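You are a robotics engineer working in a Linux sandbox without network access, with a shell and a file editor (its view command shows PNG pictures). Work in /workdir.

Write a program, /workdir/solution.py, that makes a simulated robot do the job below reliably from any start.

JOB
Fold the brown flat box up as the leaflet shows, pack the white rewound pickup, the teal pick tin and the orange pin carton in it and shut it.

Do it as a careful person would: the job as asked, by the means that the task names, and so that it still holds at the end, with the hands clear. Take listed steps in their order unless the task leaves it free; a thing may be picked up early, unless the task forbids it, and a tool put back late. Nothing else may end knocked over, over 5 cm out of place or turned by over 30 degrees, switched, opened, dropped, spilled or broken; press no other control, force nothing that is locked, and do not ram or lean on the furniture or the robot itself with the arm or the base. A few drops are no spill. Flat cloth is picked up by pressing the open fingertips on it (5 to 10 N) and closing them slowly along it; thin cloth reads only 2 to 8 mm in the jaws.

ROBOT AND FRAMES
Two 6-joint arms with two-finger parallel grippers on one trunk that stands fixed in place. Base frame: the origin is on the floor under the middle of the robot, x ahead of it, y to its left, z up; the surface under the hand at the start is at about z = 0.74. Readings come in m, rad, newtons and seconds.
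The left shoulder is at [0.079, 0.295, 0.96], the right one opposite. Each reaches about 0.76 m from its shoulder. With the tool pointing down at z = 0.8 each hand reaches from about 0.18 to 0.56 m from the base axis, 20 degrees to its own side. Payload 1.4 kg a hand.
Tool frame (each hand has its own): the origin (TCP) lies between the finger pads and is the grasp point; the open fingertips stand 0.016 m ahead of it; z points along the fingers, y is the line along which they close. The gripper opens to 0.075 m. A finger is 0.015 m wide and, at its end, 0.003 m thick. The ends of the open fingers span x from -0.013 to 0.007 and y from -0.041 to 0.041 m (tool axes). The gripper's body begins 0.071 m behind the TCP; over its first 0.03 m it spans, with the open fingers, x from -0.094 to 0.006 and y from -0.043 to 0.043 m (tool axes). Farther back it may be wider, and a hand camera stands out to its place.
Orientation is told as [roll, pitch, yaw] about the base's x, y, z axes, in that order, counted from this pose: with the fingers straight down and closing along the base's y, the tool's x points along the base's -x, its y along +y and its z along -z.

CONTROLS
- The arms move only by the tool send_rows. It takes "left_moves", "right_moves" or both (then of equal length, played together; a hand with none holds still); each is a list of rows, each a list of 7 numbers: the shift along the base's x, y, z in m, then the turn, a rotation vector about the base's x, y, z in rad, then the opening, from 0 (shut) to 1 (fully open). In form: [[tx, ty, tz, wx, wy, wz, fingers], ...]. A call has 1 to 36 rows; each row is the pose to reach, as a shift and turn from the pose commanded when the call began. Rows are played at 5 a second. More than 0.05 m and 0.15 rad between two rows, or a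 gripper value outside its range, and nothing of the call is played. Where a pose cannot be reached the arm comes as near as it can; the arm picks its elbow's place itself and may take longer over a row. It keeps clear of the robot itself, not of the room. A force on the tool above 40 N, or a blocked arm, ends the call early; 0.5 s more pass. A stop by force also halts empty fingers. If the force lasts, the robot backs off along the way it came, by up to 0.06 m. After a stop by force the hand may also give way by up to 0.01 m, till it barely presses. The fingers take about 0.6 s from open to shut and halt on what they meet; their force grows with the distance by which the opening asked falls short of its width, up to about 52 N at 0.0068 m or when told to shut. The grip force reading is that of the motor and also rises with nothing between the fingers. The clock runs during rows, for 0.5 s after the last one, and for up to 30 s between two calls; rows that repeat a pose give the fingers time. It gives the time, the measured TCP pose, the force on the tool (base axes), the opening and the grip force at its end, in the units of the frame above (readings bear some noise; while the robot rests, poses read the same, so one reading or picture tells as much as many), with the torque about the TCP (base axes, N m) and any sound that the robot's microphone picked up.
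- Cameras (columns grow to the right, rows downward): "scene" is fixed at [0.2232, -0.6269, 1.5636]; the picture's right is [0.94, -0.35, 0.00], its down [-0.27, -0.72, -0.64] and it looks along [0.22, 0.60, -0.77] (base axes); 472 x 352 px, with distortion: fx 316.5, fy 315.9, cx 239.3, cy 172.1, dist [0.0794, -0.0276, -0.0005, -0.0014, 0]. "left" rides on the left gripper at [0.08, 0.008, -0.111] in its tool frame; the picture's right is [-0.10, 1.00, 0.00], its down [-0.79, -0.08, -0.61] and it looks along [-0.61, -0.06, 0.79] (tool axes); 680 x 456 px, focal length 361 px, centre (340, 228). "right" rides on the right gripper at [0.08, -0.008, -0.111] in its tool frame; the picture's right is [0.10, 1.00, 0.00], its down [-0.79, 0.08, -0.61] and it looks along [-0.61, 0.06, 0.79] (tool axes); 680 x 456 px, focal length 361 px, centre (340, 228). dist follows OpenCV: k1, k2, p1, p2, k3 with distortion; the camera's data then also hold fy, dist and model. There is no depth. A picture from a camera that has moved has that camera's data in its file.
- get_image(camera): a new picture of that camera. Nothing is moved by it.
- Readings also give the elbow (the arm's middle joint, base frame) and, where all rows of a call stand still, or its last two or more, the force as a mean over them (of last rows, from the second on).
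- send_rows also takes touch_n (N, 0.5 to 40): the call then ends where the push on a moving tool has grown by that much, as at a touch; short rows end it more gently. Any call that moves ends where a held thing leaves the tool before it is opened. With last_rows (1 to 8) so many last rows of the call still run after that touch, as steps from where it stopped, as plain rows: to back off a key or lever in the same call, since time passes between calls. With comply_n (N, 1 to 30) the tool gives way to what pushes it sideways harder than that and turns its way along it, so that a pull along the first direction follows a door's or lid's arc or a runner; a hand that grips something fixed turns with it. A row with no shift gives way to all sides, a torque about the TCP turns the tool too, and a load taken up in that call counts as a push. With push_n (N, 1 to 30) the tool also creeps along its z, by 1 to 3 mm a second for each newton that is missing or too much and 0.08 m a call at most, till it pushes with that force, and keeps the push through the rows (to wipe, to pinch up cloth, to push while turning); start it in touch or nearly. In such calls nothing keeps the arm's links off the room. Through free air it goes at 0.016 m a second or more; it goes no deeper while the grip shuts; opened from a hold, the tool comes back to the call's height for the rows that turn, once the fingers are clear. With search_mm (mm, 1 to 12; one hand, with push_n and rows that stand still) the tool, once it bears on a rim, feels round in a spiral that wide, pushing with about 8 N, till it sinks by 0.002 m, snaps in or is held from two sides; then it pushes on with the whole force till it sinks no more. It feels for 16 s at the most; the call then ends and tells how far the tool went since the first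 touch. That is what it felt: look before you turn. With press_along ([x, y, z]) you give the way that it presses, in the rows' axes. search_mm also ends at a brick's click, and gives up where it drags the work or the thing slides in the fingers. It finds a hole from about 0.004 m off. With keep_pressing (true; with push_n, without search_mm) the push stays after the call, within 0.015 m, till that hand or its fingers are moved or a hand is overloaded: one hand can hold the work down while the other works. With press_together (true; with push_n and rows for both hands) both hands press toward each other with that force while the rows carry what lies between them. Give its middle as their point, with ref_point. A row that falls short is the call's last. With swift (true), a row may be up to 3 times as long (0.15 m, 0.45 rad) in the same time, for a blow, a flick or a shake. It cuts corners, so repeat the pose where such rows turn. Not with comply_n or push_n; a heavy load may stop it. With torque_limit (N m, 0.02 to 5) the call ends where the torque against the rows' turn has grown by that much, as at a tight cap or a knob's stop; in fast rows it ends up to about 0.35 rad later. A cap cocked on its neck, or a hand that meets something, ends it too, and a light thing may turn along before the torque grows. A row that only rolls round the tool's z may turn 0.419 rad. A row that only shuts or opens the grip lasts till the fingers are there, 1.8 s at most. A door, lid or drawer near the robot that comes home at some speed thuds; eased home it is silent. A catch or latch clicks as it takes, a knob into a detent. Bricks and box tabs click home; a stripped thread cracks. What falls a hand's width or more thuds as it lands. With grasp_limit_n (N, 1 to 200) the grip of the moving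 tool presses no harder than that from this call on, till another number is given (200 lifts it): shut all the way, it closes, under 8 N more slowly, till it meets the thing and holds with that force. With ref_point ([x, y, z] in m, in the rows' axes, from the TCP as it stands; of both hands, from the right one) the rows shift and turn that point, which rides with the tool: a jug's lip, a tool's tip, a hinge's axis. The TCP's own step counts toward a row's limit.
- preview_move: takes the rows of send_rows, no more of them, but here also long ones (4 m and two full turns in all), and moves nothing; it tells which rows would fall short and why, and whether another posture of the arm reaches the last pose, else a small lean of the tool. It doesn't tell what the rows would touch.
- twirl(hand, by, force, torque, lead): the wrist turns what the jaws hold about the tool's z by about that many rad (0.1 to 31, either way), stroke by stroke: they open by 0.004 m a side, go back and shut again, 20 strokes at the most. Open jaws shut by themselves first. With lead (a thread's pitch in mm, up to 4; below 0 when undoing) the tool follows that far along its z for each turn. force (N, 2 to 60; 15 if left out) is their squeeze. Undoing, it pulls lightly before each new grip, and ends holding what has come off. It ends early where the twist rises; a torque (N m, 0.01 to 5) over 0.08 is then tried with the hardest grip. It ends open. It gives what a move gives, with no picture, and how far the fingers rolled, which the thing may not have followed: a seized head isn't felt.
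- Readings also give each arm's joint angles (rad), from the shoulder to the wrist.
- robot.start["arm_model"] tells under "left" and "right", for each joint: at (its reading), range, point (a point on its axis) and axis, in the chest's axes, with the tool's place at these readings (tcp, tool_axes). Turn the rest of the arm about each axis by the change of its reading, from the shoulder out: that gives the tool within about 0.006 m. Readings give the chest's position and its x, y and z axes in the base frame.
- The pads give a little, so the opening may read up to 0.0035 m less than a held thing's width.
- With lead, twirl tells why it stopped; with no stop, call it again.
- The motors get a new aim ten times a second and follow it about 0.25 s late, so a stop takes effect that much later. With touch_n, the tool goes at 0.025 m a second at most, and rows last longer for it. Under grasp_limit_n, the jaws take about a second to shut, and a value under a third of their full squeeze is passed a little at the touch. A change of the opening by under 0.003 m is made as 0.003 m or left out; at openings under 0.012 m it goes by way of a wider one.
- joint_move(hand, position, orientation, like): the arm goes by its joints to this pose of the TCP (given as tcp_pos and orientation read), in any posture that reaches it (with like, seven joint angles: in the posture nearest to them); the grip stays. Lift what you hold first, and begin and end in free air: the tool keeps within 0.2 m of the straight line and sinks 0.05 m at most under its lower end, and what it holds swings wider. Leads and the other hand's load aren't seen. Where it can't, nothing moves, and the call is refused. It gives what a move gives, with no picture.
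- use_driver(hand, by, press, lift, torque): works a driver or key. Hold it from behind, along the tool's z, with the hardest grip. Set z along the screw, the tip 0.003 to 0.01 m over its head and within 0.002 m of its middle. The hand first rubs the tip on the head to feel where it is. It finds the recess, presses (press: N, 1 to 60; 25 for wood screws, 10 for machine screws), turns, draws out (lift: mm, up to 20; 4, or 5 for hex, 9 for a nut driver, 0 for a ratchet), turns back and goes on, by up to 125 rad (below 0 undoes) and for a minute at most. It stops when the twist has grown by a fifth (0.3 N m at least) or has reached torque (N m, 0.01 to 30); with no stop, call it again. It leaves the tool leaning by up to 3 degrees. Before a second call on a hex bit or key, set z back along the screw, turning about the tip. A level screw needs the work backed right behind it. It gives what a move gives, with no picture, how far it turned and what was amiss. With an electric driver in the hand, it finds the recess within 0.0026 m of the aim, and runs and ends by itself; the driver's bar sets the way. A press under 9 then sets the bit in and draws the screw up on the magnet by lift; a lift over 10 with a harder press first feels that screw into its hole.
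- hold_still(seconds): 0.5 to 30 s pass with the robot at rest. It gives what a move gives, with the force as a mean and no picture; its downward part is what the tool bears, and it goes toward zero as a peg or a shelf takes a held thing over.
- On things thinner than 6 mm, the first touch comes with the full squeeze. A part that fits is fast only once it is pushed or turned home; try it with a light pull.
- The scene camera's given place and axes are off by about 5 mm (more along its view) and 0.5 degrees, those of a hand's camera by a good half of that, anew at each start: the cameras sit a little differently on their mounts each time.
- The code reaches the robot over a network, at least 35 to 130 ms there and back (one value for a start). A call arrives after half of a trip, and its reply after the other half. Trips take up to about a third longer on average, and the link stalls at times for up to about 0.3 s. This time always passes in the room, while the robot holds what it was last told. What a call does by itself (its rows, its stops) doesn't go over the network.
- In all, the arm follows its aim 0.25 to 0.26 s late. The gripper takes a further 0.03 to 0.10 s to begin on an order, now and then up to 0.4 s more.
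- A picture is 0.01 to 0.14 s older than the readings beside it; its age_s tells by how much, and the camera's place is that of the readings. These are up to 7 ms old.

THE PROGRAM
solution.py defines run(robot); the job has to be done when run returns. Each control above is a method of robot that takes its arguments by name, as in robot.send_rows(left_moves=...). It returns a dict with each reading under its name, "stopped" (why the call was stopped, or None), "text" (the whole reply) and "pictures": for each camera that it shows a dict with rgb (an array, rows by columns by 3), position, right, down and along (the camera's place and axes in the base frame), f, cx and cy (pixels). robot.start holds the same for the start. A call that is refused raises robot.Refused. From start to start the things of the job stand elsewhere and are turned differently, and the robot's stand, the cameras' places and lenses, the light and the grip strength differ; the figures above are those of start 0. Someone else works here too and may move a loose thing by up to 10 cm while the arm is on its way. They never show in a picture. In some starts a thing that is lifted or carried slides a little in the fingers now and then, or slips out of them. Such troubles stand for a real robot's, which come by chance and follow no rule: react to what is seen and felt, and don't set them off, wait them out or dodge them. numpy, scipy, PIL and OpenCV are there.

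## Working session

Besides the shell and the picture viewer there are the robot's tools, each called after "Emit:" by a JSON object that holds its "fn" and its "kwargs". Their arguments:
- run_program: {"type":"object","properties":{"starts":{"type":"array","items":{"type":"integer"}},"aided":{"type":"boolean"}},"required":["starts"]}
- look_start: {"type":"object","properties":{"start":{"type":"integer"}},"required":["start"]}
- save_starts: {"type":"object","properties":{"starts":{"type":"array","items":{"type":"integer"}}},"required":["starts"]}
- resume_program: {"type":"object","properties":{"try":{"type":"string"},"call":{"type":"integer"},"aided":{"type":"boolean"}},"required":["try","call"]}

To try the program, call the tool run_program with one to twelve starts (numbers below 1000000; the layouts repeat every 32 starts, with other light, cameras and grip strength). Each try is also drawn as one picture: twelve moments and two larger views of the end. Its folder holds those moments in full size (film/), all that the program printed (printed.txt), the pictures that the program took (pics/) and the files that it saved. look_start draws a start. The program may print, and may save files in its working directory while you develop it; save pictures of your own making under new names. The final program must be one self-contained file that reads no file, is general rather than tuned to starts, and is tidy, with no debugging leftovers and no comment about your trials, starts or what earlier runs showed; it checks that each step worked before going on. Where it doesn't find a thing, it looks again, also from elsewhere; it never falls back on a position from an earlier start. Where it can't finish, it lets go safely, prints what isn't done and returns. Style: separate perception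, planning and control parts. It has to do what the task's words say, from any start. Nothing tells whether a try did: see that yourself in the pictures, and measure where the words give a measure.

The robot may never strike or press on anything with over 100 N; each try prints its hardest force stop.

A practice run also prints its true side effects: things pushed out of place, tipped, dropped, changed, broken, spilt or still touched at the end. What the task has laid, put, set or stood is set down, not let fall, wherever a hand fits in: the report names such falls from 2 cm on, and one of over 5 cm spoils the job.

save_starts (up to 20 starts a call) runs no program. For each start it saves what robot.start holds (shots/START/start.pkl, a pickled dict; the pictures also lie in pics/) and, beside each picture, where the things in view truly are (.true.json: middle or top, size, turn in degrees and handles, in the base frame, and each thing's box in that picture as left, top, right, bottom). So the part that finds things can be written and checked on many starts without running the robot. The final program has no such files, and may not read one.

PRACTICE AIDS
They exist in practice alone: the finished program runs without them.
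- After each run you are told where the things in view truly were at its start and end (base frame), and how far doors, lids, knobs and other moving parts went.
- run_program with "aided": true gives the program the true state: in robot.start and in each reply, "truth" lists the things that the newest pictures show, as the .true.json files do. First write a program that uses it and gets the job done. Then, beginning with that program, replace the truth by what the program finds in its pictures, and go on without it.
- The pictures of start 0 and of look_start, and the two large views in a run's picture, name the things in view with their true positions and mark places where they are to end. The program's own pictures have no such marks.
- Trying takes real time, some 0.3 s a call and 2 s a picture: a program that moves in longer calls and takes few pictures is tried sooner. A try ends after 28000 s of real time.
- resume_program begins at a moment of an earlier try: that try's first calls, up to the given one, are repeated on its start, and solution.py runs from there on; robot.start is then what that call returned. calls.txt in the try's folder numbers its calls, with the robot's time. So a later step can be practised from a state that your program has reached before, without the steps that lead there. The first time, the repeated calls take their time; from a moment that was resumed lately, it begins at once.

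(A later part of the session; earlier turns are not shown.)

View /workdir/tmp/m_scene0.png

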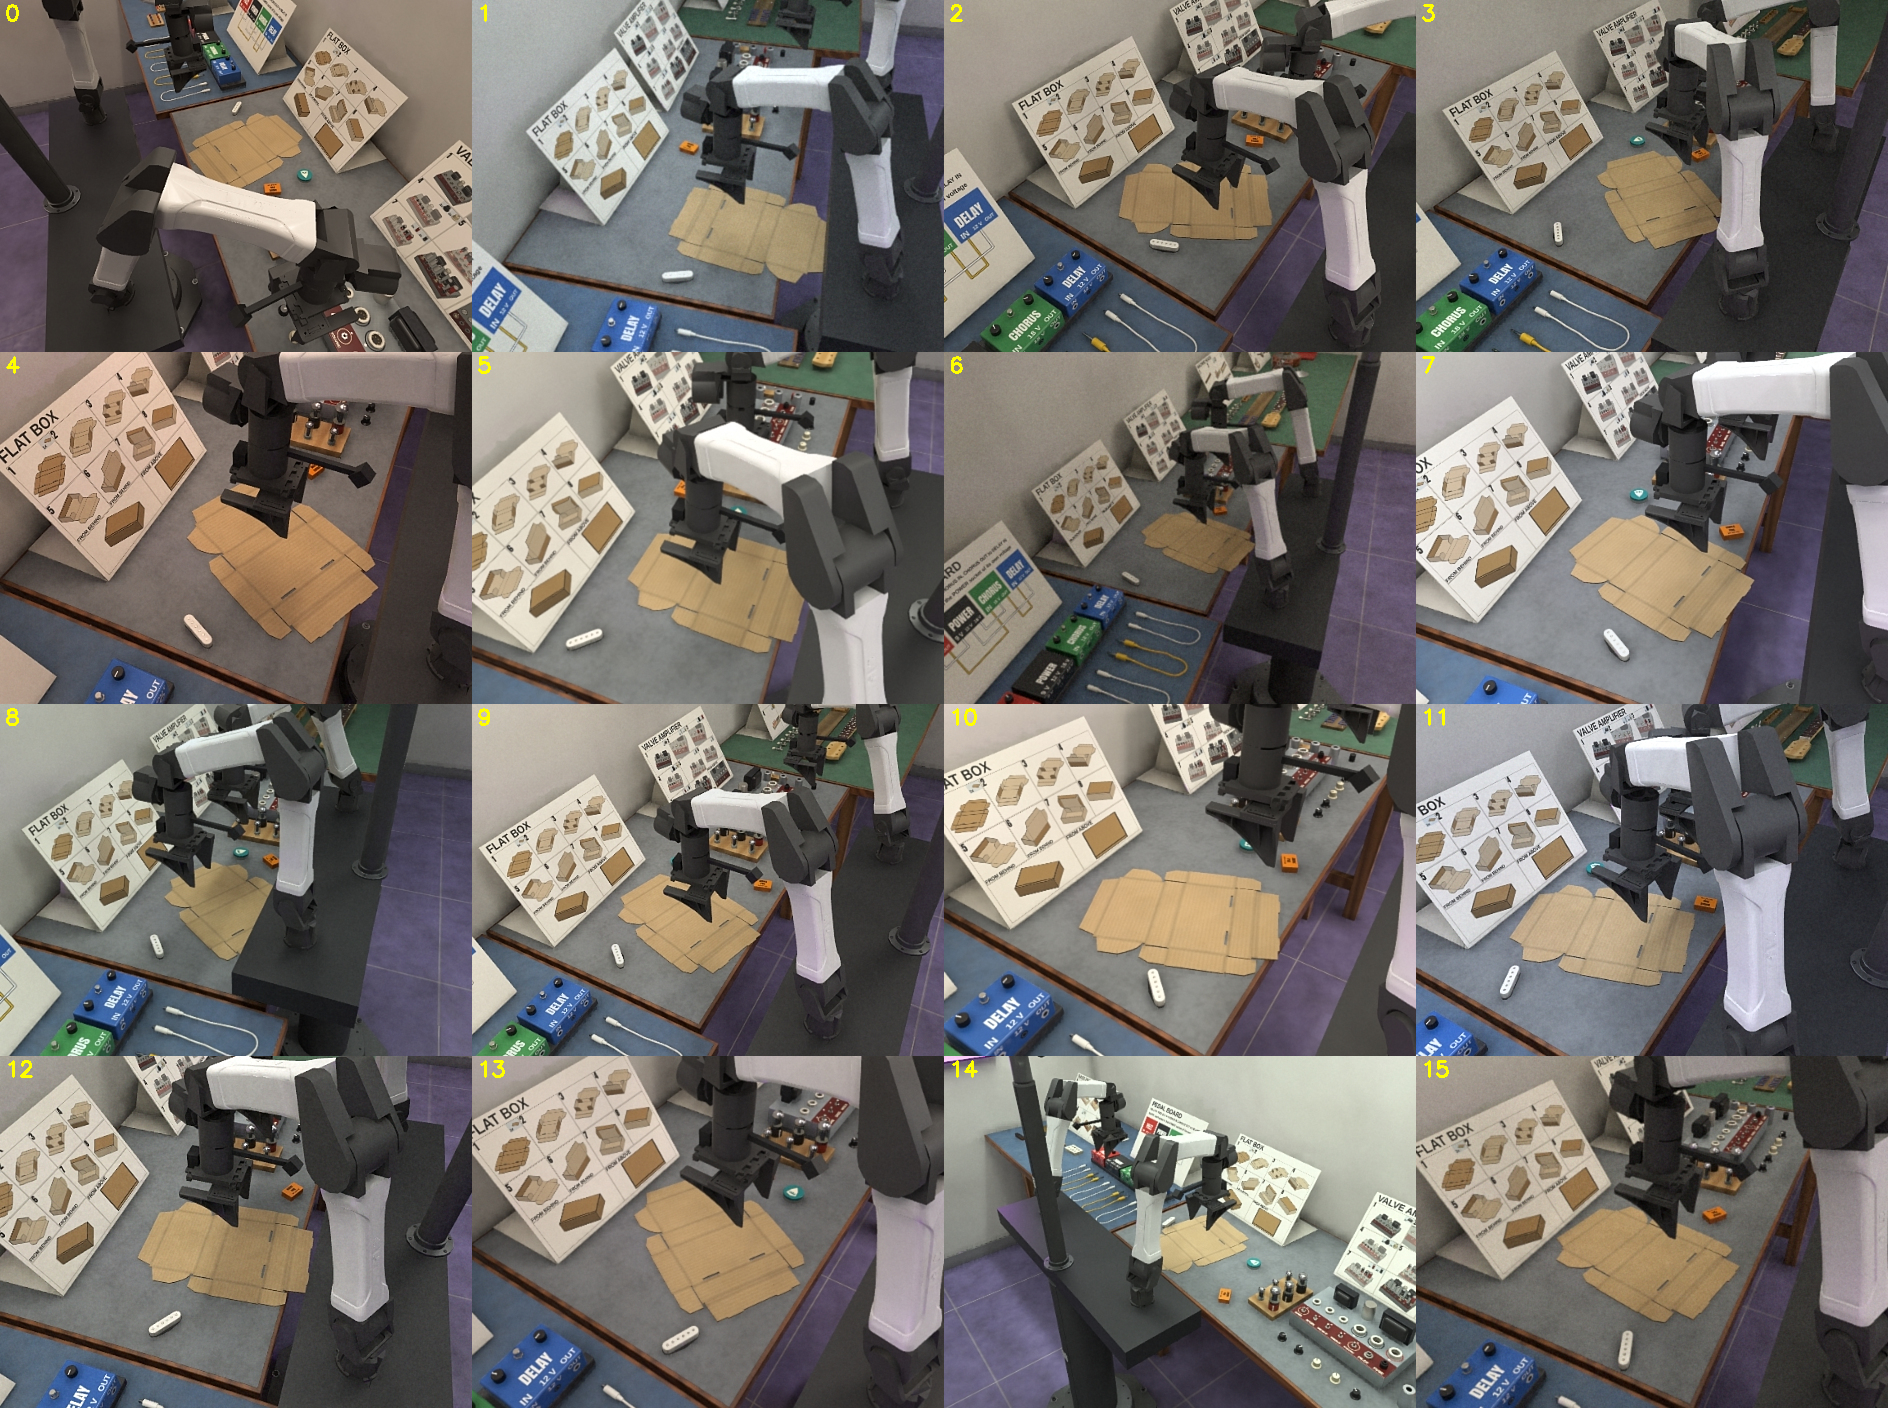

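View /workdir/tmp/s0.png

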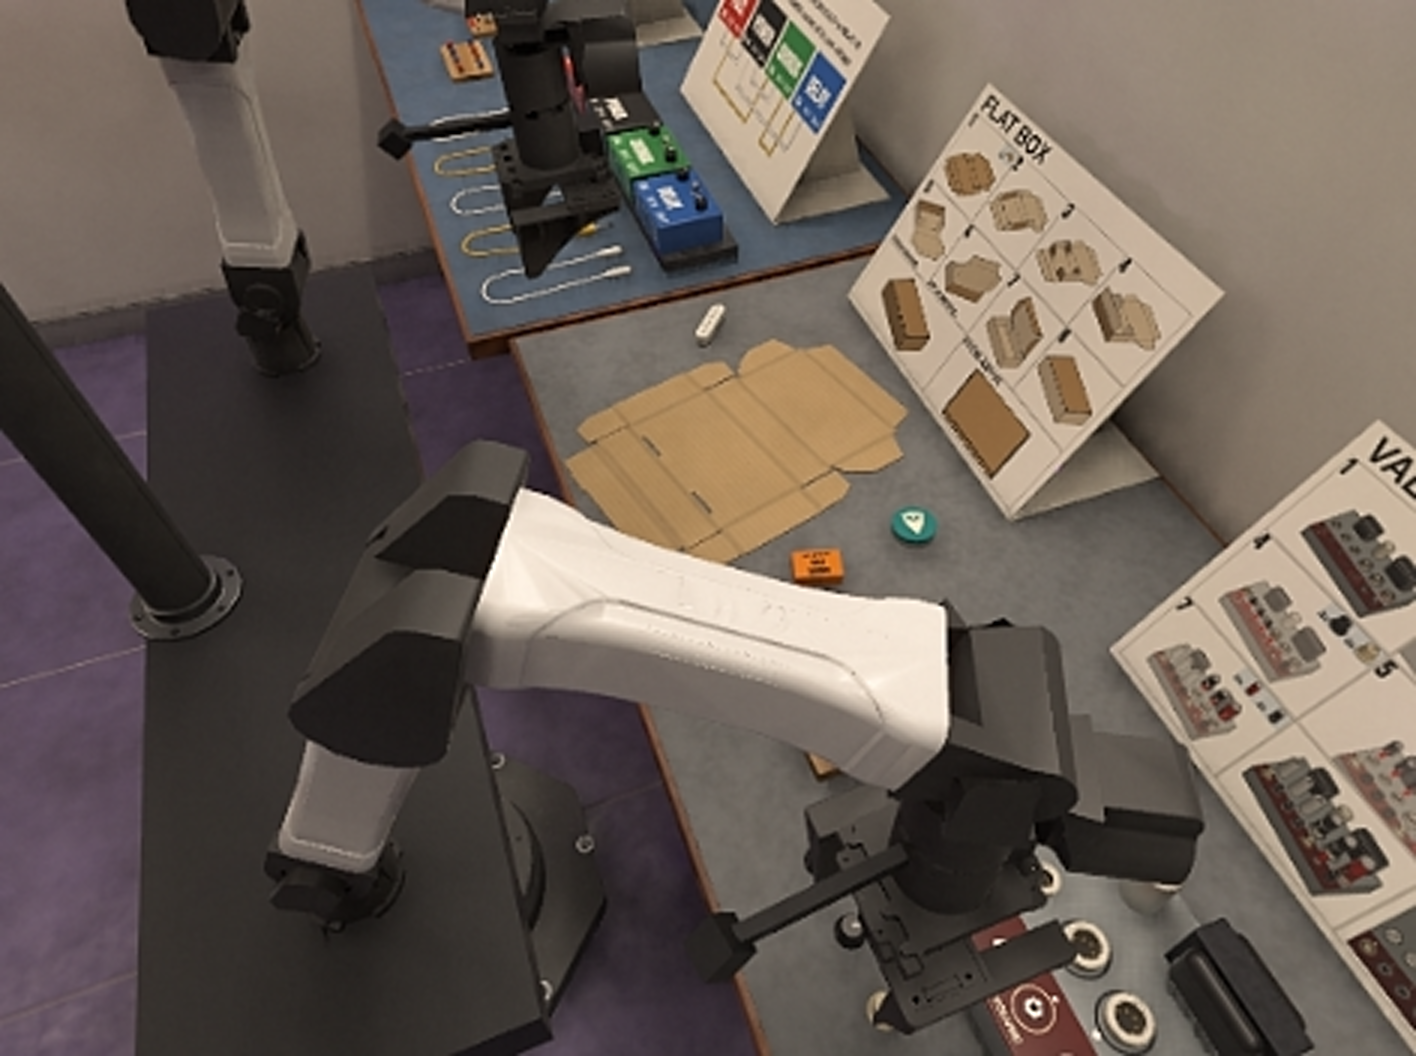

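View /workdir/tmp/l0.png

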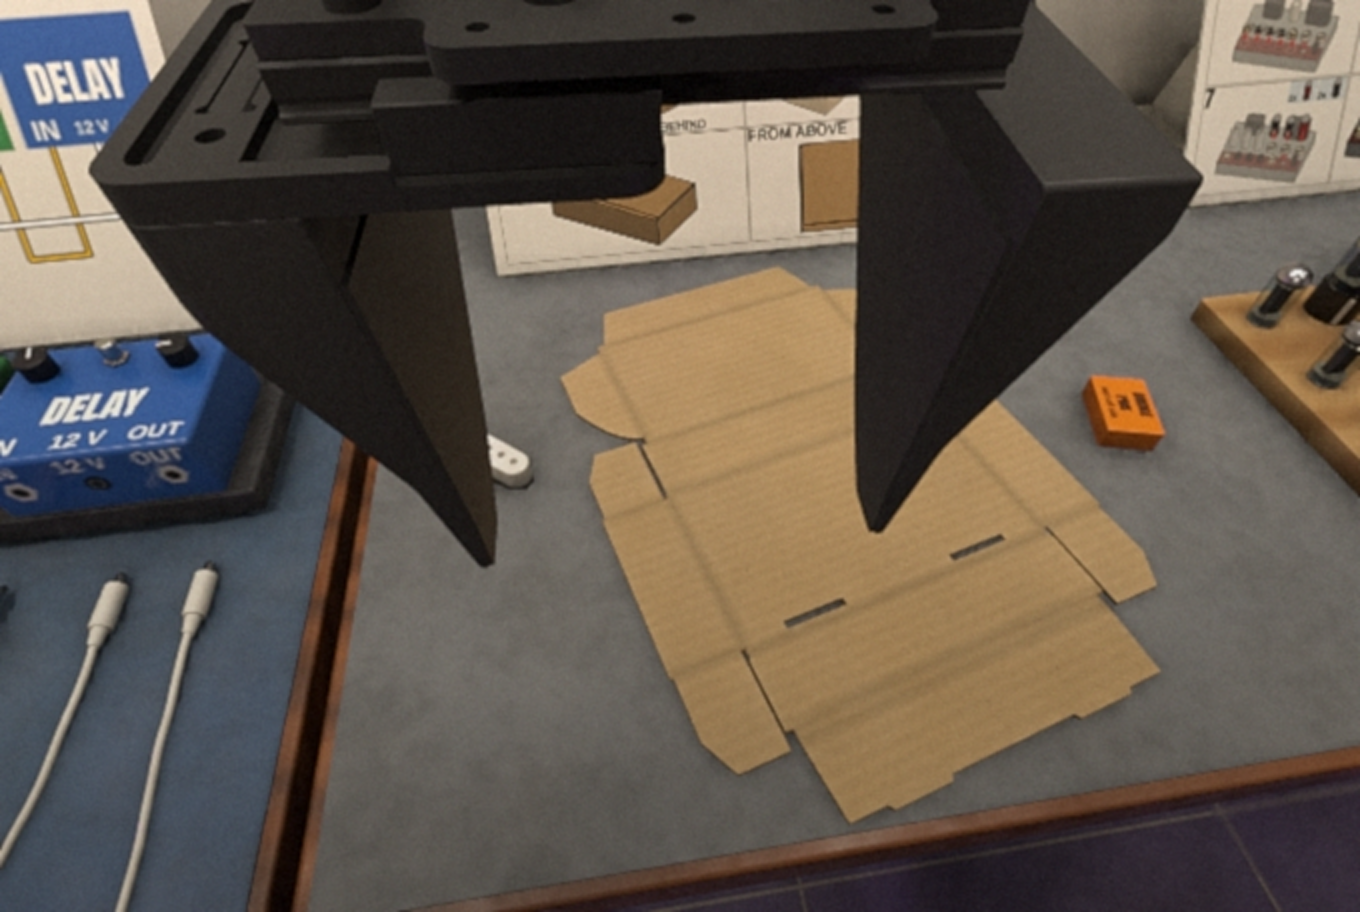

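View /workdir/tmp/m_scene1.png

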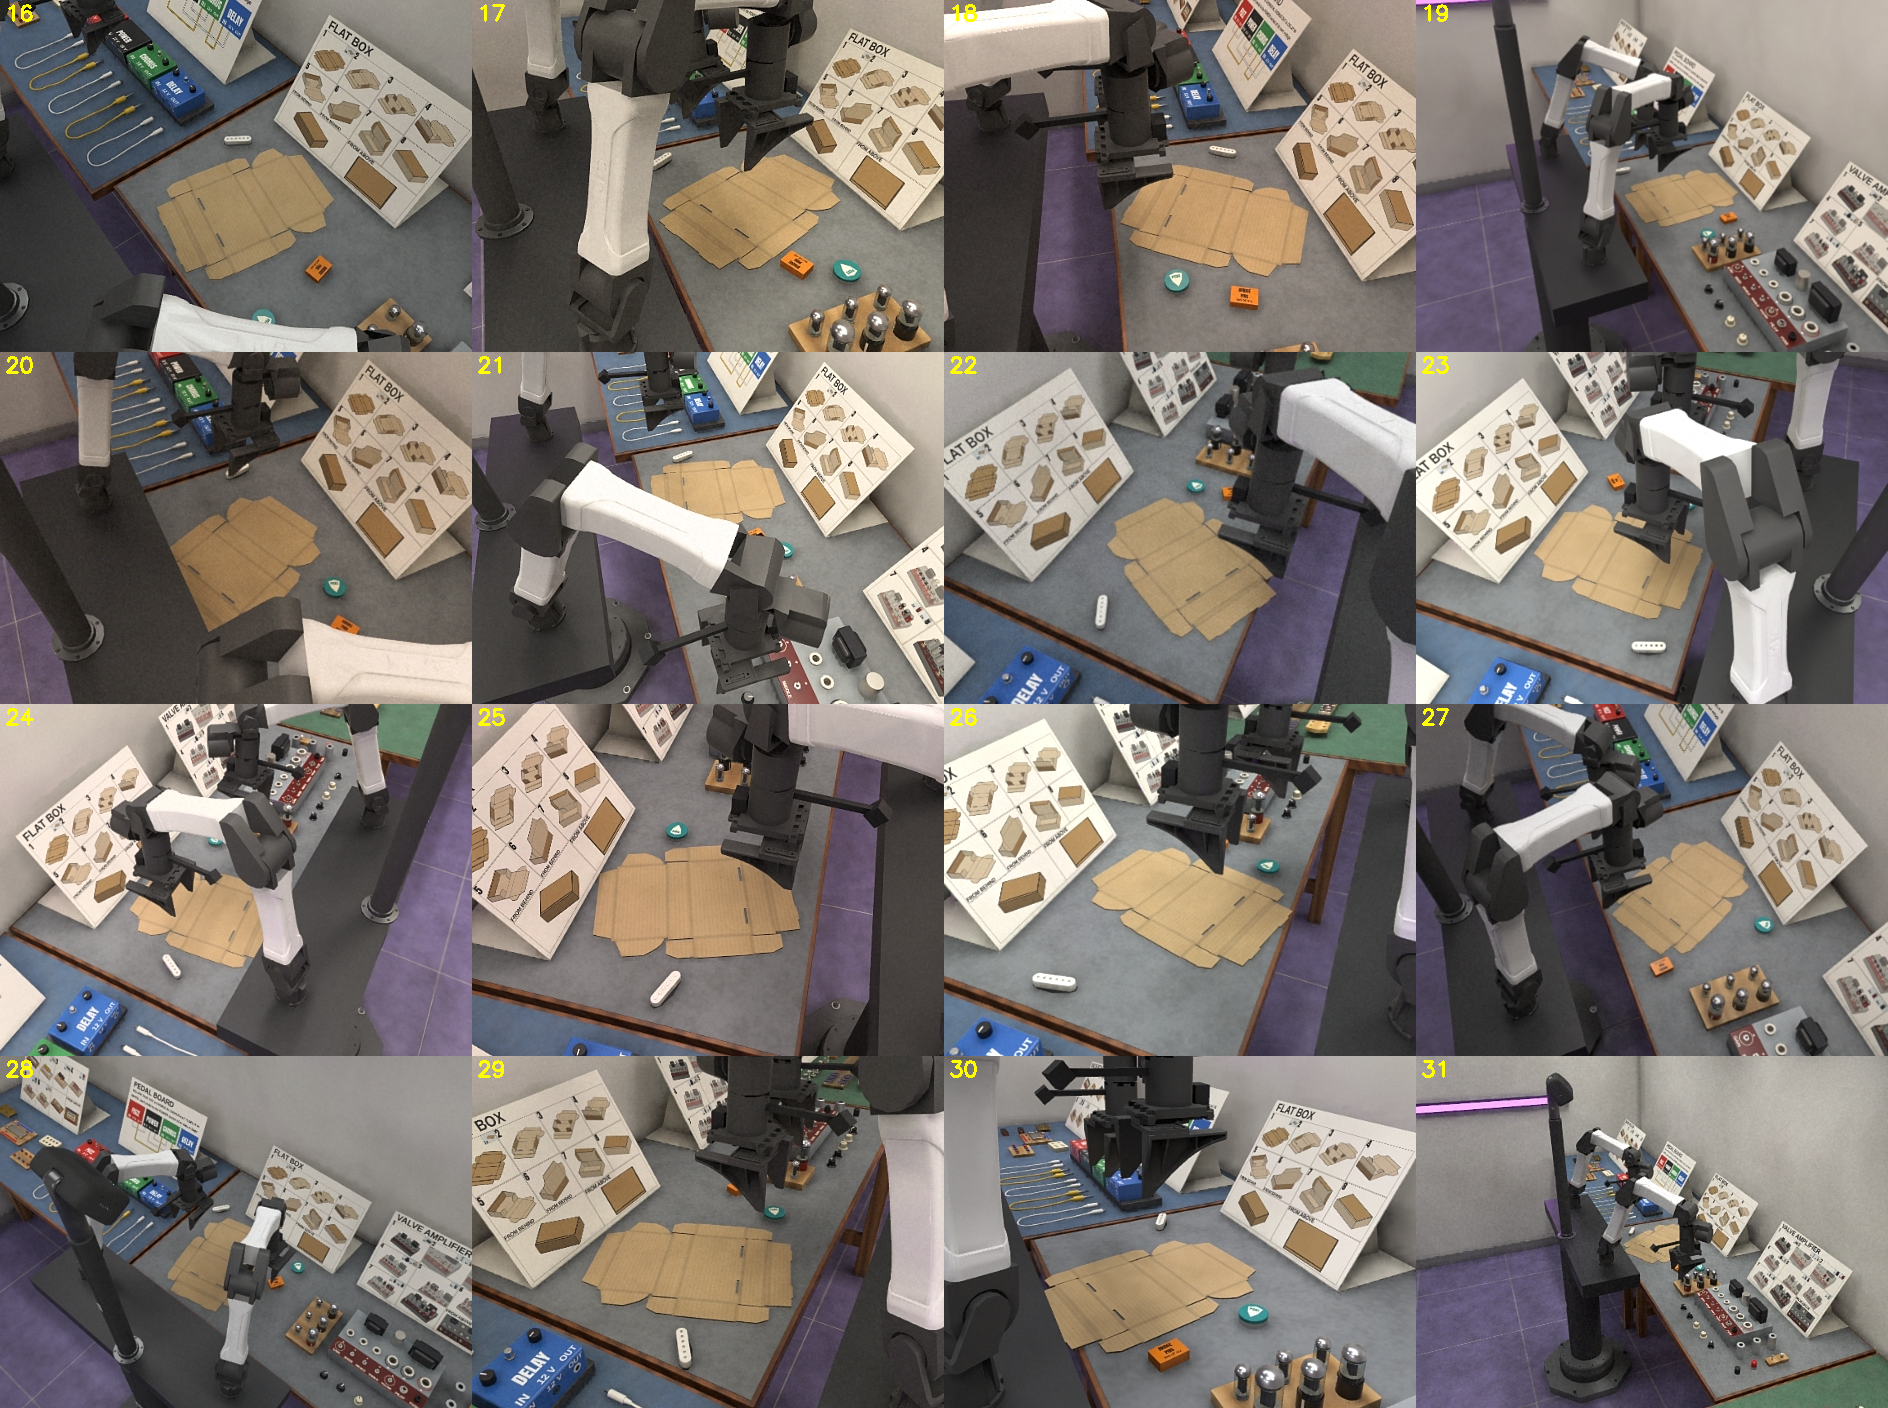

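```bash
cd /workdir; cat > dev/m1.py <<'E'
import pickle,cv2,numpy as np,json
for i in range(32):
    th={}
    for c in ('scene','left','right'):
        for t in json.load(open(f'shots/{i}/pics/000_{c}.true.json'))['things']:
            th[t['name']]=t
    d=pickle.load(open(f'shots/{i}/start.pkl','rb'))
    b=th['brown flat box']
    print(i,[n.replace('brown flat box ','') for n in th if 'box' in n], d['left_tcp_pos'], d['right_tcp_pos'], d['chest position'], d['pictures']['scene']['position'], d['pictures']['scene']['f'],d['pictures']['left']['f'])
E
python3 dev/m1.py; cat shots/1/pics/000_left.true.json
```

```text
0 ['brown flat box', 'inside', 'left front ear', 'left side', 'inner wall', 'wall top', 'front wall', 'left back ear'] [0.3226, 0.2275, 0.9902] [0.3556, -0.4822, 0.9509] [-0.0, 0.0001, 0.96] [ 0.2232 -0.6269  1.5636] 316.5 360.9
1 ['brown flat box', 'inside', 'right back ear', 'right side', 'back wall', 'right lid wing', 'right front ear', 'lid', 'front wall', 'wall top'] [0.352, 0.1803, 0.9528] [0.2785, -0.4345, 1.0002] [-0.0, -0.0001, 0.9601] [0.2541 0.909  1.6571] 473.4 360.9
2 ['brown flat box', 'inside', 'left side', 'left front ear', 'inner wall', 'left back ear', 'wall top', 'front wall', 'right front ear', 'left lid wing', 'back wall', 'right side'] [0.3712, 0.2098, 0.9528] [0.3217, -0.09, 0.953] [0.0001, -0.0, 0.9601] [0.059  0.8205 1.6408] 473.4 360.9
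3 ['brown flat box', 'inside', 'right back ear', 'right lid wing', 'right side', 'inner wall', 'wall top', 'front wall', 'right front ear'] [0.2621, 0.0764, 0.9971] [0.3288, -0.2186, 0.9515] [-0.0002, 0.0001, 0.9601] [-0.0825  0.8507  1.554 ] 473.4 360.9
4 ['brown flat box', 'inside', 'front wall', 'left side', 'left front ear', 'wall top', 'inner wall', 'back wall', 'left back ear'] [0.34, 0.2002, 0.952] [0.2916, -0.4164, 0.9503] [-0.0001, 0.0001, 0.96] [0.2365 0.6495 1.4644] 434.7 360.9
5 ['brown flat box', 'inside', 'left side', 'right side', 'left front ear', 'right back ear', 'left back ear', 'right front ear', 'front wall', 'back wall'] [0.3234, 0.0817, 0.9519] [0.3436, -0.195, 0.952] [0.0, -0.0, 0.9599] [0.1877 0.5191 1.5252] 424.9 360.9
6 ['brown flat box', 'inside', 'left front ear', 'left side', 'front wall', 'wall top', 'inner wall', 'left back ear', 'right back ear'] [0.321, 0.0918, 0.9518] [0.3537, -0.2514, 0.9746] [0.0002, 0.0001, 0.9599] [-0.0602  1.2543  1.7287] 473.4 360.9
7 ['brown flat box', 'inside', 'wall top', 'front wall', 'inner wall', 'left front ear', 'left side', 'right front ear', 'right side', 'back wall', 'left back ear'] [0.3583, 0.1671, 0.9517] [0.3184, -0.1024, 0.9814] [-0.0001, 0.0001, 0.96] [0.2478 0.7315 1.4402] 438.5 360.9
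8 ['brown flat box', 'inside', 'right lid wing', 'right back ear', 'left side', 'left front ear', 'left back ear', 'right side', 'lid', 'back wall', 'front wall', 'lid flap'] [0.2956, 0.2637, 0.9515] [0.2737, -0.0207, 0.952] [0.0001, 0.0, 0.96] [-0.0574  1.0139  1.5517] 473.4 360.9
9 ['brown flat box', 'inside', 'left front ear', 'inner wall', 'wall top', 'front wall', 'left side', 'right front ear'] [0.346, 0.1893, 0.9518] [0.3421, -0.5058, 0.9513] [0.0003, 0.0002, 0.96] [-0.0024  0.8659  1.6482] 473.4 360.9
10 ['brown flat box', 'inside', 'left front ear', 'inner wall', 'wall top', 'left side', 'front wall'] [0.3036, 0.1384, 1.0111] [0.3427, -0.5052, 0.9526] [-0.0, 0.0001, 0.96] [0.1386 0.6598 1.3779] 454.0 360.9
11 ['brown flat box', 'inside', 'left front ear', 'right front ear', 'left side', 'inner wall', 'wall top', 'front wall', 'right side', 'left back ear'] [0.3072, 0.1314, 0.9519] [0.317, -0.1055, 0.9521] [-0.0001, 0.0002, 0.9599] [0.0305 0.6295 1.4492] 441.0 360.9
12 ['brown flat box', 'inside', 'left side', 'left back ear', 'left front ear', 'front wall', 'back wall', 'wall top', 'inner wall', 'right side', 'right front ear', 'left lid wing', 'lid'] [0.3143, 0.1116, 0.9517] [0.3115, -0.1197, 0.9922] [0.0001, 0.0001, 0.9598] [0.153  0.6458 1.4898] 417.5 360.9
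13 ['brown flat box', 'inside', 'inner wall', 'wall top', 'front wall', 'left front ear', 'right front ear', 'left side'] [0.3464, 0.1905, 0.974] [0.3609, -0.4743, 0.9504] [0.0001, -0.0001, 0.96] [0.1164 0.6501 1.4564] 456.2 360.9
14 ['brown flat box', 'inside', 'left lid wing', 'left back ear', 'left side'] [0.3721, 0.4554, 0.9517] [0.3206, -0.2306, 0.9828] [0.0, 0.0003, 0.96] [-0.4549 -1.1543  1.7538] 473.4 360.9
15 ['brown flat box', 'inside', 'left front ear', 'wall top', 'inner wall', 'front wall', 'left side', 'left back ear', 'right front ear', 'back wall'] [0.3554, 0.1694, 0.9523] [0.2742, -0.4429, 1.015] [0.0001, 0.0, 0.96] [0.1462 0.6895 1.3661] 428.8 360.9
16 ['brown flat box', 'inside'] [0.3665, 0.4654, 0.9492] [0.2238, -0.497, 0.9852] [-0.0, -0.0, 0.9599] [ 0.1028 -0.4987  1.6967] 473.4 360.9
17 ['brown flat box', 'inside', 'left side', 'left front ear', 'left back ear', 'right front ear', 'front wall', 'wall top', 'inner wall', 'right side', 'back wall', 'left lid wing'] [0.307, 0.1312, 0.9522] [0.3075, -0.1311, 0.9905] [0.0, 0.0, 0.96] [ 0.0485 -0.6535  1.365 ] 447.9 360.9
18 ['brown flat box', 'inside', 'inner wall', 'wall top', 'front wall', 'right front ear', 'left front ear', 'right side', 'left side', 'right back ear', 'back wall'] [0.312, 0.1216, 0.9517] [0.3116, -0.1212, 1.0028] [-0.0, -0.0001, 0.9601] [ 0.3369 -0.6081  1.433 ] 425.3 360.9
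19 ['brown flat box', 'inside', 'left front ear', 'wall top', 'inner wall', 'front wall', 'left side', 'right front ear', 'left back ear', 'back wall', 'right side'] [0.3155, 0.1098, 0.9519] [0.308, -0.1295, 1.0122] [-0.0002, 0.0001, 0.9598] [-0.153  -1.2567  1.7362] 473.4 360.9
20 ['brown flat box', 'inside', 'left back ear', 'left lid wing', 'back wall', 'left side', 'lid', 'lid flap'] [0.3301, 0.2173, 0.9516] [0.2885, -0.4183, 0.97] [-0.0001, 0.0, 0.96] [ 0.0576 -0.4558  1.637 ] 473.4 360.9
21 ['brown flat box', 'inside', 'left front ear', 'inner wall', 'wall top', 'front wall', 'left side', 'left back ear'] [0.3573, 0.1704, 0.9515] [0.3295, -0.5217, 0.9517] [-0.0, 0.0002, 0.9601] [ 0.2583 -0.74    1.552 ] 381.6 360.9
22 ['brown flat box', 'inside', 'inner wall', 'right side', 'right back ear', 'wall top', 'front wall', 'right front ear', 'right lid wing'] [0.2723, 0.0313, 0.9861] [0.3564, -0.3018, 0.9518] [-0.0001, -0.0, 0.96] [0.235  0.4579 1.4503] 403.2 360.9
23 ['brown flat box', 'inside', 'left front ear', 'inner wall', 'wall top', 'front wall', 'left side', 'right front ear', 'right side', 'left back ear', 'back wall', 'right back ear'] [0.2687, 0.0495, 0.9516] [0.2983, -0.15, 1.0066] [0.0001, 0.0001, 0.96] [0.1565 0.5105 1.5332] 396.3 360.9
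24 ['brown flat box', 'inside', 'left side', 'left back ear', 'left front ear', 'left lid wing', 'right side', 'right front ear', 'back wall'] [0.3468, 0.2534, 0.9515] [0.3209, -0.0946, 0.9734] [-0.0001, 0.0, 0.9602] [-0.0542  0.7843  1.7653] 473.4 360.9
25 ['brown flat box', 'inside', 'left front ear', 'left side', 'right front ear', 'wall top', 'front wall', 'inner wall', 'left back ear'] [0.3162, 0.1072, 0.9778] [0.3435, -0.1977, 0.9797] [0.0001, -0.0, 0.96] [0.3089 0.5837 1.4798] 473.4 360.9
26 ['brown flat box', 'inside', 'right front ear', 'right side', 'left front ear', 'right back ear', 'inner wall', 'left side', 'wall top', 'front wall'] [0.3324, 0.2122, 0.9799] [0.3163, -0.1072, 0.9522] [0.0, 0.0001, 0.9597] [0.1806 0.7284 1.3213] 461.5 360.9
27 ['brown flat box', 'inside', 'left front ear', 'left side', 'left back ear', 'front wall', 'wall top', 'inner wall', 'left lid wing', 'back wall', 'right front ear'] [0.3257, 0.0739, 0.9521] [0.2757, -0.189, 1.0254] [-0.0, -0.0002, 0.9602] [ 0.1768 -0.7914  1.8135] 473.4 360.9
28 ['brown flat box', 'inside', 'left side', 'left back ear', 'left front ear', 'right front ear', 'right side', 'back wall', 'front wall', 'left lid wing'] [0.3599, 0.1623, 0.9518] [0.3583, -0.1671, 0.9518] [0.0001, 0.0, 0.9601] [-0.3064 -0.6264  2.1633] 473.4 360.9
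29 ['brown flat box', 'inside', 'left front ear', 'right front ear', 'wall top', 'front wall', 'left side', 'inner wall', 'right side'] [0.3159, 0.1088, 0.9769] [0.3551, -0.1746, 0.9517] [-0.0001, 0.0002, 0.9601] [0.1288 0.6772 1.3262] 461.0 360.9
30 ['brown flat box', 'inside', 'left side', 'left back ear', 'left front ear', 'back wall', 'left lid wing', 'front wall', 'wall top', 'lid', 'right front ear', 'inner wall', 'right side'] [0.3185, 0.1001, 0.9519] [0.287, -0.1704, 1.0138] [-0.0002, -0.0002, 0.9599] [ 0.0967 -0.7138  1.1946] 473.4 360.9
31 ['brown flat box', 'inside', 'left front ear', 'left side', 'front wall', 'left back ear', 'wall top', 'inner wall'] [0.2702, 0.0385, 0.9519] [0.2536, -0.5929, 0.9525] [-0.0002, -0.0, 0.9601] [-0.3696 -1.9715  1.9382] 473.4 360.9
{"time_s": 0.0, "things": [{"name": "brown flat box", "centre": [0.384, 0.104, 0.741], "size": [0.193, 0.113, 0.003], "yaw": 84.0, "tilt": 0, "foot_top_z": [0.74, 0.743], "box": [130, 49, 368, 181]}, {"name": "white rewound pickup", "centre": [0.479, 0.301, 0.749], "size": [0.072, 0.024, 0.018], "yaw": 19.0, "tilt": 0, "foot_top_z": [0.74, 0.757], "box": [453, 154, 489, 217]}, {"name": "brown flat box inside", "top": [0.382, 0.104, 0.743], "size": [0.166, 0.076], "yaw": 84.0}, {"name": "teal pick tin", "centre": [0.436, -0.117, 0.748], "size": [0.048, 0.048, 0.016], "yaw": 3.0, "tilt": 0, "foot_top_z": [0.74, 0.757], "box": [34, 180, 94, 227]}, {"name": "orange pin carton", "centre": [0.578, -0.157, 0.748], "size": [0.05, 0.034, 0.017], "yaw": 166.0, "tilt": 0, "foot_top_z": [0.74, 0.757], "box": [79, 281, 125, 318]}, {"name": "brown flat box right back ear", "centre": [0.319, 0.23, 0.741], "handles": [[0.301, 0.227, 0.741]], "moves": "turns", "axis": [0.11, 0.99, 0.0], "pivot": [0.344, 0.228, 0.741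], "now": 0.0, "shut_open": [90.0, 0.0], "box": [371, 0, 421, 54]}, {"name": "brown flat box right side", "centre": [0.397, 0.222, 0.741], "moves": "turns", "axis": [0.99, -0.11, 0.0], "pivot": [0.394, 0.2, 0.741], "now": -0.0, "shut_open": [90.0, 0.0], "box": [366, 50, 420, 171]}, {"name": "brown flat box back wall", "centre": [0.306, 0.112, 0.741], "moves": "turns", "axis": [0.11, 0.99, 0.0], "pivot": [0.328, 0.11, 0.741], "now": -0.0, "shut_open": [90.0, 0.0], "box": [109, 0, 368, 60]}, {"name": "brown flat box right lid wing", "centre": [0.243, 0.227, 0.741], "handles": [[0.234, 0.24, 0.741]], "moves": "turns", "axis": [0.99, -0.11, 0.0], "pivot": [0.243, 0.212, 0.741], "now": 0.0, "shut_open": [90.0, 0.0]}, {"name": "brown flat box right front ear", "centre": [0.476, 0.213, 0.741], "handles": [[0.497, 0.206, 0.741]], "moves": "turns", "axis": [-0.11, -0.99, 0.0], "pivot": [0.45, 0.217, 0.741], "now": -0.0, "shut_open": [90.0, 0.0], "box": [369, 169, 408, 216]}, {"name": "brown flat box lid", "centre": [0.234, 0.12, 0.741], "moves": "turns", "axis": [0.11, 0.99, 0.0], "pivot": [0.285, 0.115, 0.741], "now": -0.0, "shut_open": [90.0, 0.0]}, {"name": "brown flat box front wall", "centre": [0.462, 0.096, 0.741], "moves": "turns", "axis": [-0.11, -0.99, 0.0], "pivot": [0.44, 0.098, 0.741], "now": -0.0, "shut_open": [90.0, 0.0], "box": [175, 173, 368, 216]}, {"name": "black amplifier knob", "centre": [0.35, -0.42, 0.749], "size": [0.026, 0.026, 0.018], "yaw": -130.0, "tilt": 0, "foot_top_z": [0.74, 0.758]}, {"name": "rectifier valve", "centre": [0.408, -0.331, 0.794], "size": [0.033, 0.033, 0.093], "yaw": -55.0, "tilt": 0, "foot_top_z": [0.747, 0.84]}, {"name": "black amplifier knob", "centre": [0.35, -0.48, 0.749], "size": [0.026, 0.026, 0.018], "yaw": -105.0, "tilt": 0,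 "foot_top_z": [0.74, 0.758]}, {"name": "brown flat box wall top", "centre": [0.487, 0.093, 0.741], "moves": "turns", "axis": [-0.11, -0.99, 0.0], "pivot": [0.483, 0.094, 0.741], "now": 0.0, "shut_open": [90.0, 0.0], "box": [190, 209, 363, 221]}]}
```

```bash
cd /workdir; cat > dev/m2.py <<'E'
import pickle,cv2,numpy as np,json,collections
acc=collections.defaultdict(list)
for i in range(32):
    th={}
    for c in ('scene','left','right'):
        for t in json.load(open(f'shots/{i}/pics/000_{c}.true.json'))['things']:
            th[t['name']]=t
    b=th['brown flat box']; a=np.radians(b['yaw']); R=np.array([[np.cos(a),-np.sin(a),0],[np.sin(a),np.cos(a),0],[0,0,1]])
    c=np.array(b['centre'])
    for n,t in th.items():
        if 'pivot' in t and 'flat box' in n:
            acc[n].append(np.r_[(np.array(t['centre'])-c)@R,(np.array(t['pivot'])-c)@R,np.array(t['axis'])@R,(np.array(t.get('handles',[c])[0])-c)@R,t['shut_open']])
        if 'inside' in n: acc[n].append(np.r_[(np.array(t['top'])-c)@R])
np.set_printoptions(precision=4,suppress=True,linewidth=200)
for n,v in acc.items(): print(n[15:].ljust(16),len(v),np.mean(v,0))
E
python3 dev/m2.py
cat > solution.py <<'E'
import numpy as np, os, sys
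from scipy.spatial.transform import Rotation as Rot
def run(robot):
    print(os.getcwd(), os.listdir('.'), os.path.exists('/workdir/dev'), sys.version)
    print([m for m in dir(robot) if not m.startswith('_')])
    print(robot.start.get('truth'))
    r=robot.joint_move(hand='left',position=[0.55,0.17,1.0],orientation=[0,-0.6,0])
    print(r['text'])
    r=robot.get_image(camera='left'); print(r.keys())
    r=robot.joint_move(hand='left',position=[0.62,0.17,1.0],orientation=[0,-0.9,0])
    r=robot.get_image(camera='left')
    r=robot.joint_move(hand='left',position=[0.68,0.22,0.98],orientation=[0,-0.9,0])
    r=robot.get_image(camera='left')
    r=robot.joint_move(hand='left',position=[0.68,0.10,0.98],orientation=[0,-0.9,0])
    r=robot.get_image(camera='left')
    r=robot.send_rows(left_moves=[[-0.05,0,0,0,0,0,1],[-0.1,0,0,0,0,0,1]])
    print(r['text']); print(r.keys(), r['pictures'].keys() if 'pictures' in r else None); print(r.get('truth'))
E
```

```text
inside           32 [-0.      0.0018  0.002 ]
left front ear   26 [-0.1178 -0.0804  0.     -0.1187 -0.0533  0.     -1.0006 -0.0012  0.     -0.109  -0.1013  0.     90.      0.    ]
left side        28 [-0.1182 -0.0001  0.     -0.0965 -0.0001  0.     -0.0017  1.0006  0.      0.      0.      0.     90.      0.    ]
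inner wall       24 [ 0.0001 -0.1276  0.      0.     -0.1065  0.     -1.0001 -0.0013  0.      0.0002 -0.1407  0.     90.      0.    ]
wall top         25 [ 0.     -0.1032  0.      0.0001 -0.0997  0.     -1.     -0.001   0.      0.      0.      0.     90.      0.    ]
front wall       28 [ 0.     -0.0783  0.      0.0001 -0.0566  0.     -1.0001 -0.0006  0.      0.      0.      0.     90.      0.    ]
left back ear    22 [-0.1182  0.0774  0.     -0.119   0.053   0.      1.0007  0.0023  0.     -0.1094  0.0954  0.     90.      0.    ]
right back ear   9 [ 0.1178  0.0777  0.      0.1188  0.0531  0.      1.0001 -0.0007  0.      0.1136  0.0955  0.     90.      0.    ]
right side       18 [ 0.1182  0.0001  0.      0.0965  0.0002  0.      0.0025 -1.0007  0.      0.      0.      0.     90.      0.    ]
back wall        17 [-0.0002  0.0782  0.     -0.0002  0.0566  0.      1.001   0.0027  0.      0.      0.      0.     90.      0.    ]
right lid wing   4 [ 0.1077  0.1532  0.      0.092   0.1511  0.     -0.0013 -0.999   0.      0.1193  0.1633  0.     90.      0.    ]
right front ear  22 [ 0.1181 -0.0801  0.      0.1189 -0.0531  0.     -1.0003 -0.0019  0.      0.1139 -0.1011  0.     90.      0.    ]
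lid              5 [-0.0003  0.1511  0.     -0.0005  0.0998  0.      1.0023 -0.      0.      0.      0.      0.     90.      0.    ]
left lid wing    9 [-0.1082  0.1533  0.     -0.0926  0.1509  0.     -0.005   1.0012  0.     -0.1198  0.1633  0.     90.      0.    ]
lid flap         2 [-0.0001  0.22    0.     -0.0002  0.2026  0.      1.0043  0.0001  0.     -0.0006  0.23    0.     90.      0.    ]
```

Emit:
{"fn": "run_program", "kwargs": {"starts": [0], "aided": true}}

```text
start 0: the program crashed; ended at 3 s after 7 calls; force stops 0; side effects: none; picture: runs/004_start0/film.png
truly, at the start (base frame, m): brown flat box middle [0.477, 0.103, 0.741], turned -76.0 degrees; white rewound pickup middle [0.553, 0.323, 0.749], turned 48.0 degrees; brown flat box inside top [0.478, 0.104, 0.743], turned -76.0 degrees; teal pick tin middle [0.643, -0.079, 0.748], turned -15.0 degrees; orange pin carton middle [0.522, -0.093, 0.748], turned 164.0 degrees; black amplifier knob middle [0.4, -0.43, 0.749], turned -105.0 degrees; black amplifier knob middle [0.4, -0.37, 0.749], turned -130.0 degrees; brown flat box left front ear middle [0.37, 0.198, 0.741], turned to -0.0 degrees (shut 90.0, open 0.0); valve amplifier middle [0.55, -0.49, 0.796], turned -90.0 degrees; rectifier valve middle [0.458, -0.281, 0.794], turned -55.0 degrees; brown flat box left side middle [0.448, 0.218, 0.741], turned to 0.0 degrees (shut 90.0, open 0.0); brown flat box inner wall middle [0.353, 0.072, 0.741], turned to -0.0 degrees (shut 90.0, open 0.0); brown flat box wall top middle [0.377, 0.078, 0.741], turned to -0.0 degrees (shut 90.0, open 0.0); brown flat box front wall middle [0.401, 0.084, 0.741], turned to -0.0 degrees (shut 90.0, open 0.0); power valve middle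 [0.52, -0.281, 0.788], turned -70.0 degrees; brown flat box left back ear middle [0.523, 0.237, 0.741], turned to 0.0 degrees (shut 90.0, open 0.0)
truly, at the end (base frame, m): brown flat box middle [0.477, 0.103, 0.741], turned -76.0 degrees; white rewound pickup middle [0.553, 0.323, 0.749], turned 48.0 degrees; brown flat box inside top [0.478, 0.104, 0.743], turned -76.0 degrees; teal pick tin middle [0.643, -0.079, 0.748], turned -15.0 degrees; orange pin carton middle [0.522, -0.093, 0.748], turned 164.0 degrees; black amplifier knob middle [0.4, -0.43, 0.749], turned -105.0 degrees; black amplifier knob middle [0.4, -0.37, 0.749], turned -130.0 degrees; brown flat box lid flap middle [0.69, 0.157, 0.741], turned to 0.0 degrees (shut 90.0, open 0.0); box leaflet middle [0.844, 0.106, 0.873], turned -91.0 degrees; brown flat box left lid wing middle [0.599, 0.245, 0.741], turned to 0.0 degrees (shut 90.0, open 0.0); brown flat box lid middle [0.623, 0.14, 0.741], turned to -0.0 degrees (shut 90.0, open 0.0); valve amplifier middle [0.55, -0.49, 0.796], turned -90.0 degrees; rectifier valve middle [0.458, -0.281, 0.794], turned -55.0 degrees; brown flat box left back ear middle [0.523, 0.237, 0.741], turned to 0.0 degrees (shut 90.0, open 0.0); brown flat box back wall middle [0.552, 0.123, 0.741], turned to -0.0 degrees (shut 90.0, open 0.0); brown flat box right lid wing middle [0.652, 0.037, 0.741], turned to 0.0 degrees (shut 90.0, open 0.0)
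truly, parts that move: brown flat box left front ear turns from 90 (shut) to 0 (open) degrees: -0 at the start, -0 to -0 on the way, -0 at the end; brown flat box left side turns from 90 (shut) to 0 (open) degrees: 0 at the start, 0 to 0 on the way, 0 at the end; brown flat box inner wall turns from 90 (shut) to 0 (open) degrees: -0 at the start, -0 to -0 on the way, -0 at the end; brown flat box wall top turns from 90 (shut) to 0 (open) degrees: -0 at the start, -0 to -0 on the way, -0 at the end; brown flat box front wall turns from 90 (shut) to 0 (open) degrees: -0 at the start, -0 to -0 on the way, -0 at the end; brown flat box left back ear turns from 90 (shut) to 0 (open) degrees: 0 at the start, 0 to 0 on the way, 0 at the end; brown flat box back wall turns from 90 (shut) to 0 (open) degrees: -0 at the start, -0 to -0 on the way, -0 at the end; brown flat box lid turns from 90 (shut) to 0 (open) degrees: -0 at the start, -0 to -0 on the way, -0 at the end
'centre': [0.448, 0.218, 0.741], 'moves': 'turns', 'axis': [0.97, 0.24, 0.0], 'pivot': [0.453, 0.197, 0.741], 'now': 0.0, 'shut_open': [90.0, 0.0]}, {'name': 'brown flat box inner wall', 'centre': [0.353, 0.072, 0.741], 'handles': [[0.34, 0.069, 0.741]], 'moves': 'turns', 'axis': [-0.24, 0.97, 0.0], 'pivot': [0.373, 0.077, 0.741], 'now': -0.0, 'shut_open': [90.0, 0.0]}, {'name': 'brown flat box wall top', 'centre': [0.377, 0.078, 0.741], 'moves': 'turns', 'axis': [-0.24, 0.97, 0.0], 'pivot': [0.38, 0.079, 0.741], 'now': -0.0, 'shut_open': [90.0, 0.0]}, {'name': 'brown flat box front wall', 'centre': [0.401, 0.084, 0.741], 'moves': 'turns', 'axis': [-0.24, 0.97, 0.0], 'pivot': [0.422, 0.09, 0.741], 'now': -0.0, 'shut_open': [90.0, 0.0]}, {'name': 'power valve', 'centre': [0.52, -0.281, 0.788], 'size': [0.032, 0.032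, 0.081], 'yaw': -70.0, 'tilt': 0, 'foot_top_z': [0.747, 0.828]}, {'name': 'brown flat box left back ear', 'centre': [0.523, 0.237, 0.741], 'handles': [[0.543, 0.233, 0.741]], 'moves': 'turns', 'axis': [0.24, -0.97, 0.0], 'pivot': [0.499, 0.232, 0.741], 'now': 0.0, 'shut_open': [90.0, 0.0]}]
time: 1.1
left_tcp_pos: [0.5491, 0.1699, 1.0001]
left_orientation: [-0.005, -0.595, 0.0]
left_force: [-6.3, 2.8, -2.0]
left_wrist_torque: [-0.02, 0.05, -0.01]
left_width: 0.075
left_gripper_force: 0.0
left_joint angles: [0.29, 0.569, 0.0, 1.075, 0.922, 1.726, 0.243]
left_elbow: [0.215, 0.254, 1.1819]
right_tcp_pos: [0.3553, -0.4826, 0.9509]
right_orientation: [-0.01, 0.0, -0.004]
right_force: [-0.4, 1.3, -0.1]
right_wrist_torque: [-0.01, 0.02, -0.01]
right_width: 0.075
right_gripper_force: 0.1
right_joint angles: [-0.49, 0.438, 0.0, 1.403, 1.295, 1.58, -0.487]
right_elbow: [0.1761, -0.3621, 1.1991]
chest position: [-0.0, 0.0001, 0.96]
chest axes: [[1.0, 0.0, 0.0], [0.0, 1.0, 0.0], [0.0, 0.0, 1.0]]
dict_keys(['stopped', 'text', 'taken', 'truth', 'pictures'])
Traceback (most recent call last):
  File "solution.py", line 14, in run
    r=robot.joint_move(hand='left',position=[0.68,0.10,0.98],orientation=[0,-0.9,0])
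Refused: it found no way there; nothing moved
```

```bash
cd /workdir; ls -R runs/004_start0; head -c 1500 runs/004_start0/printed.txt; cat runs/004_start0/calls.txt; python3 -c "
import cv2,glob
fs=sorted(glob.glob('runs/004_start0/pics/*left.png'));print(fs)
for i,f in enumerate(fs):
    cv2.imwrite(f'tmp/a{i}.png',cv2.resize(cv2.imread(f)[::-1,::-1],None,fx=2.2,fy=2.2,interpolation=cv2.INTER_CUBIC))
"
```

```text
runs/004_start0:
calls.txt
film
film.png
pics
printed.txt
solution.py

runs/004_start0/film:
00_0s.png
01_0s.png
02_0s.png
03_0s.png
04_0s.png
05_0s.png
06_3s.png
07_3s.png
08_3s.png
09_3s.png
10_3s.png
11_3s.png

runs/004_start0/pics:
000_left.json
000_left.png
000_right.json
000_right.png
000_scene.json
000_scene.png
002_left.json
002_left.png
004_left.json
004_left.png
006_left.json
006_left.png
/workdir/runs/004_start0 ['.link', 'solution.py', 'printed.txt', 'pics'] True 3.13.15 (main, Aug  5 2026, 12:25:43) [GCC 15.3.0]
['Refused', 'start']
[{'name': 'brown flat box', 'centre': [0.477, 0.103, 0.741], 'size': [0.193, 0.113, 0.003], 'yaw': -76.0, 'tilt': 0, 'foot_top_z': [0.74, 0.743]}, {'name': 'white rewound pickup', 'centre': [0.553, 0.323, 0.749], 'size': [0.072, 0.024, 0.018], 'yaw': 48.0, 'tilt': 0, 'foot_top_z': [0.74, 0.757]}, {'name': 'brown flat box inside', 'top': [0.478, 0.104, 0.743], 'size': [0.166, 0.076], 'yaw': -76.0}, {'name': 'teal pick tin', 'centre': [0.643, -0.079, 0.748], 'size': [0.048, 0.048, 0.016], 'yaw': -15.0, 'tilt': 0, 'foot_top_z': [0.74, 0.757]}, {'name': 'orange pin carton', 'centre': [0.522, -0.093, 0.748], 'size': [0.05, 0.034, 0.017], 'yaw': 164.0, 'tilt': 0, 'foot_top_z': [0.74, 0.757]}, {'name': 'black amplifier knob', 'centre': [0.4, -0.43, 0.749], 'size': [0.026, 0.026, 0.018], 'yaw': -105.0, 'tilt': 0, 'foot_top_z':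 [0.74, 0.758]}, {'name': 'black amplifier knob', 'centre': [0.4, -0.37, 0.749], 'size': [0.026, 0.026, 0.018], 'yaw': -130.0, 'tilt': 0, 'foot_top_z': [0.74, 0.758]}, {'name': 'brown flat box left front ear', 'centre': [0.37, 0.198, 0.741], 'handles': [[0.352, 0.184, 0.741]], 'moves': 'turns', 'axis': [-0.24, 0.97, 0.0], 'pivot': [0.396, 0.205, 0.741], 'now': -0.0, 'shut_open': [90.0, 0.0]}, {'name': 'valve amplifier', 'centre': [0.55, -0.49, 0.796], 'size': [0.3, 0.18, 0.112], 'yaw': -90.0, 'tilt': 0, 'foot_top_z1 1.1 s joint_move
2 1.2 s get_image
3 2.1 s joint_move
4 2.2 s get_image
5 3.1 s joint_move
6 3.2 s get_image
['runs/004_start0/pics/000_left.png', 'runs/004_start0/pics/002_left.png', 'runs/004_start0/pics/004_left.png', 'runs/004_start0/pics/006_left.png']
```

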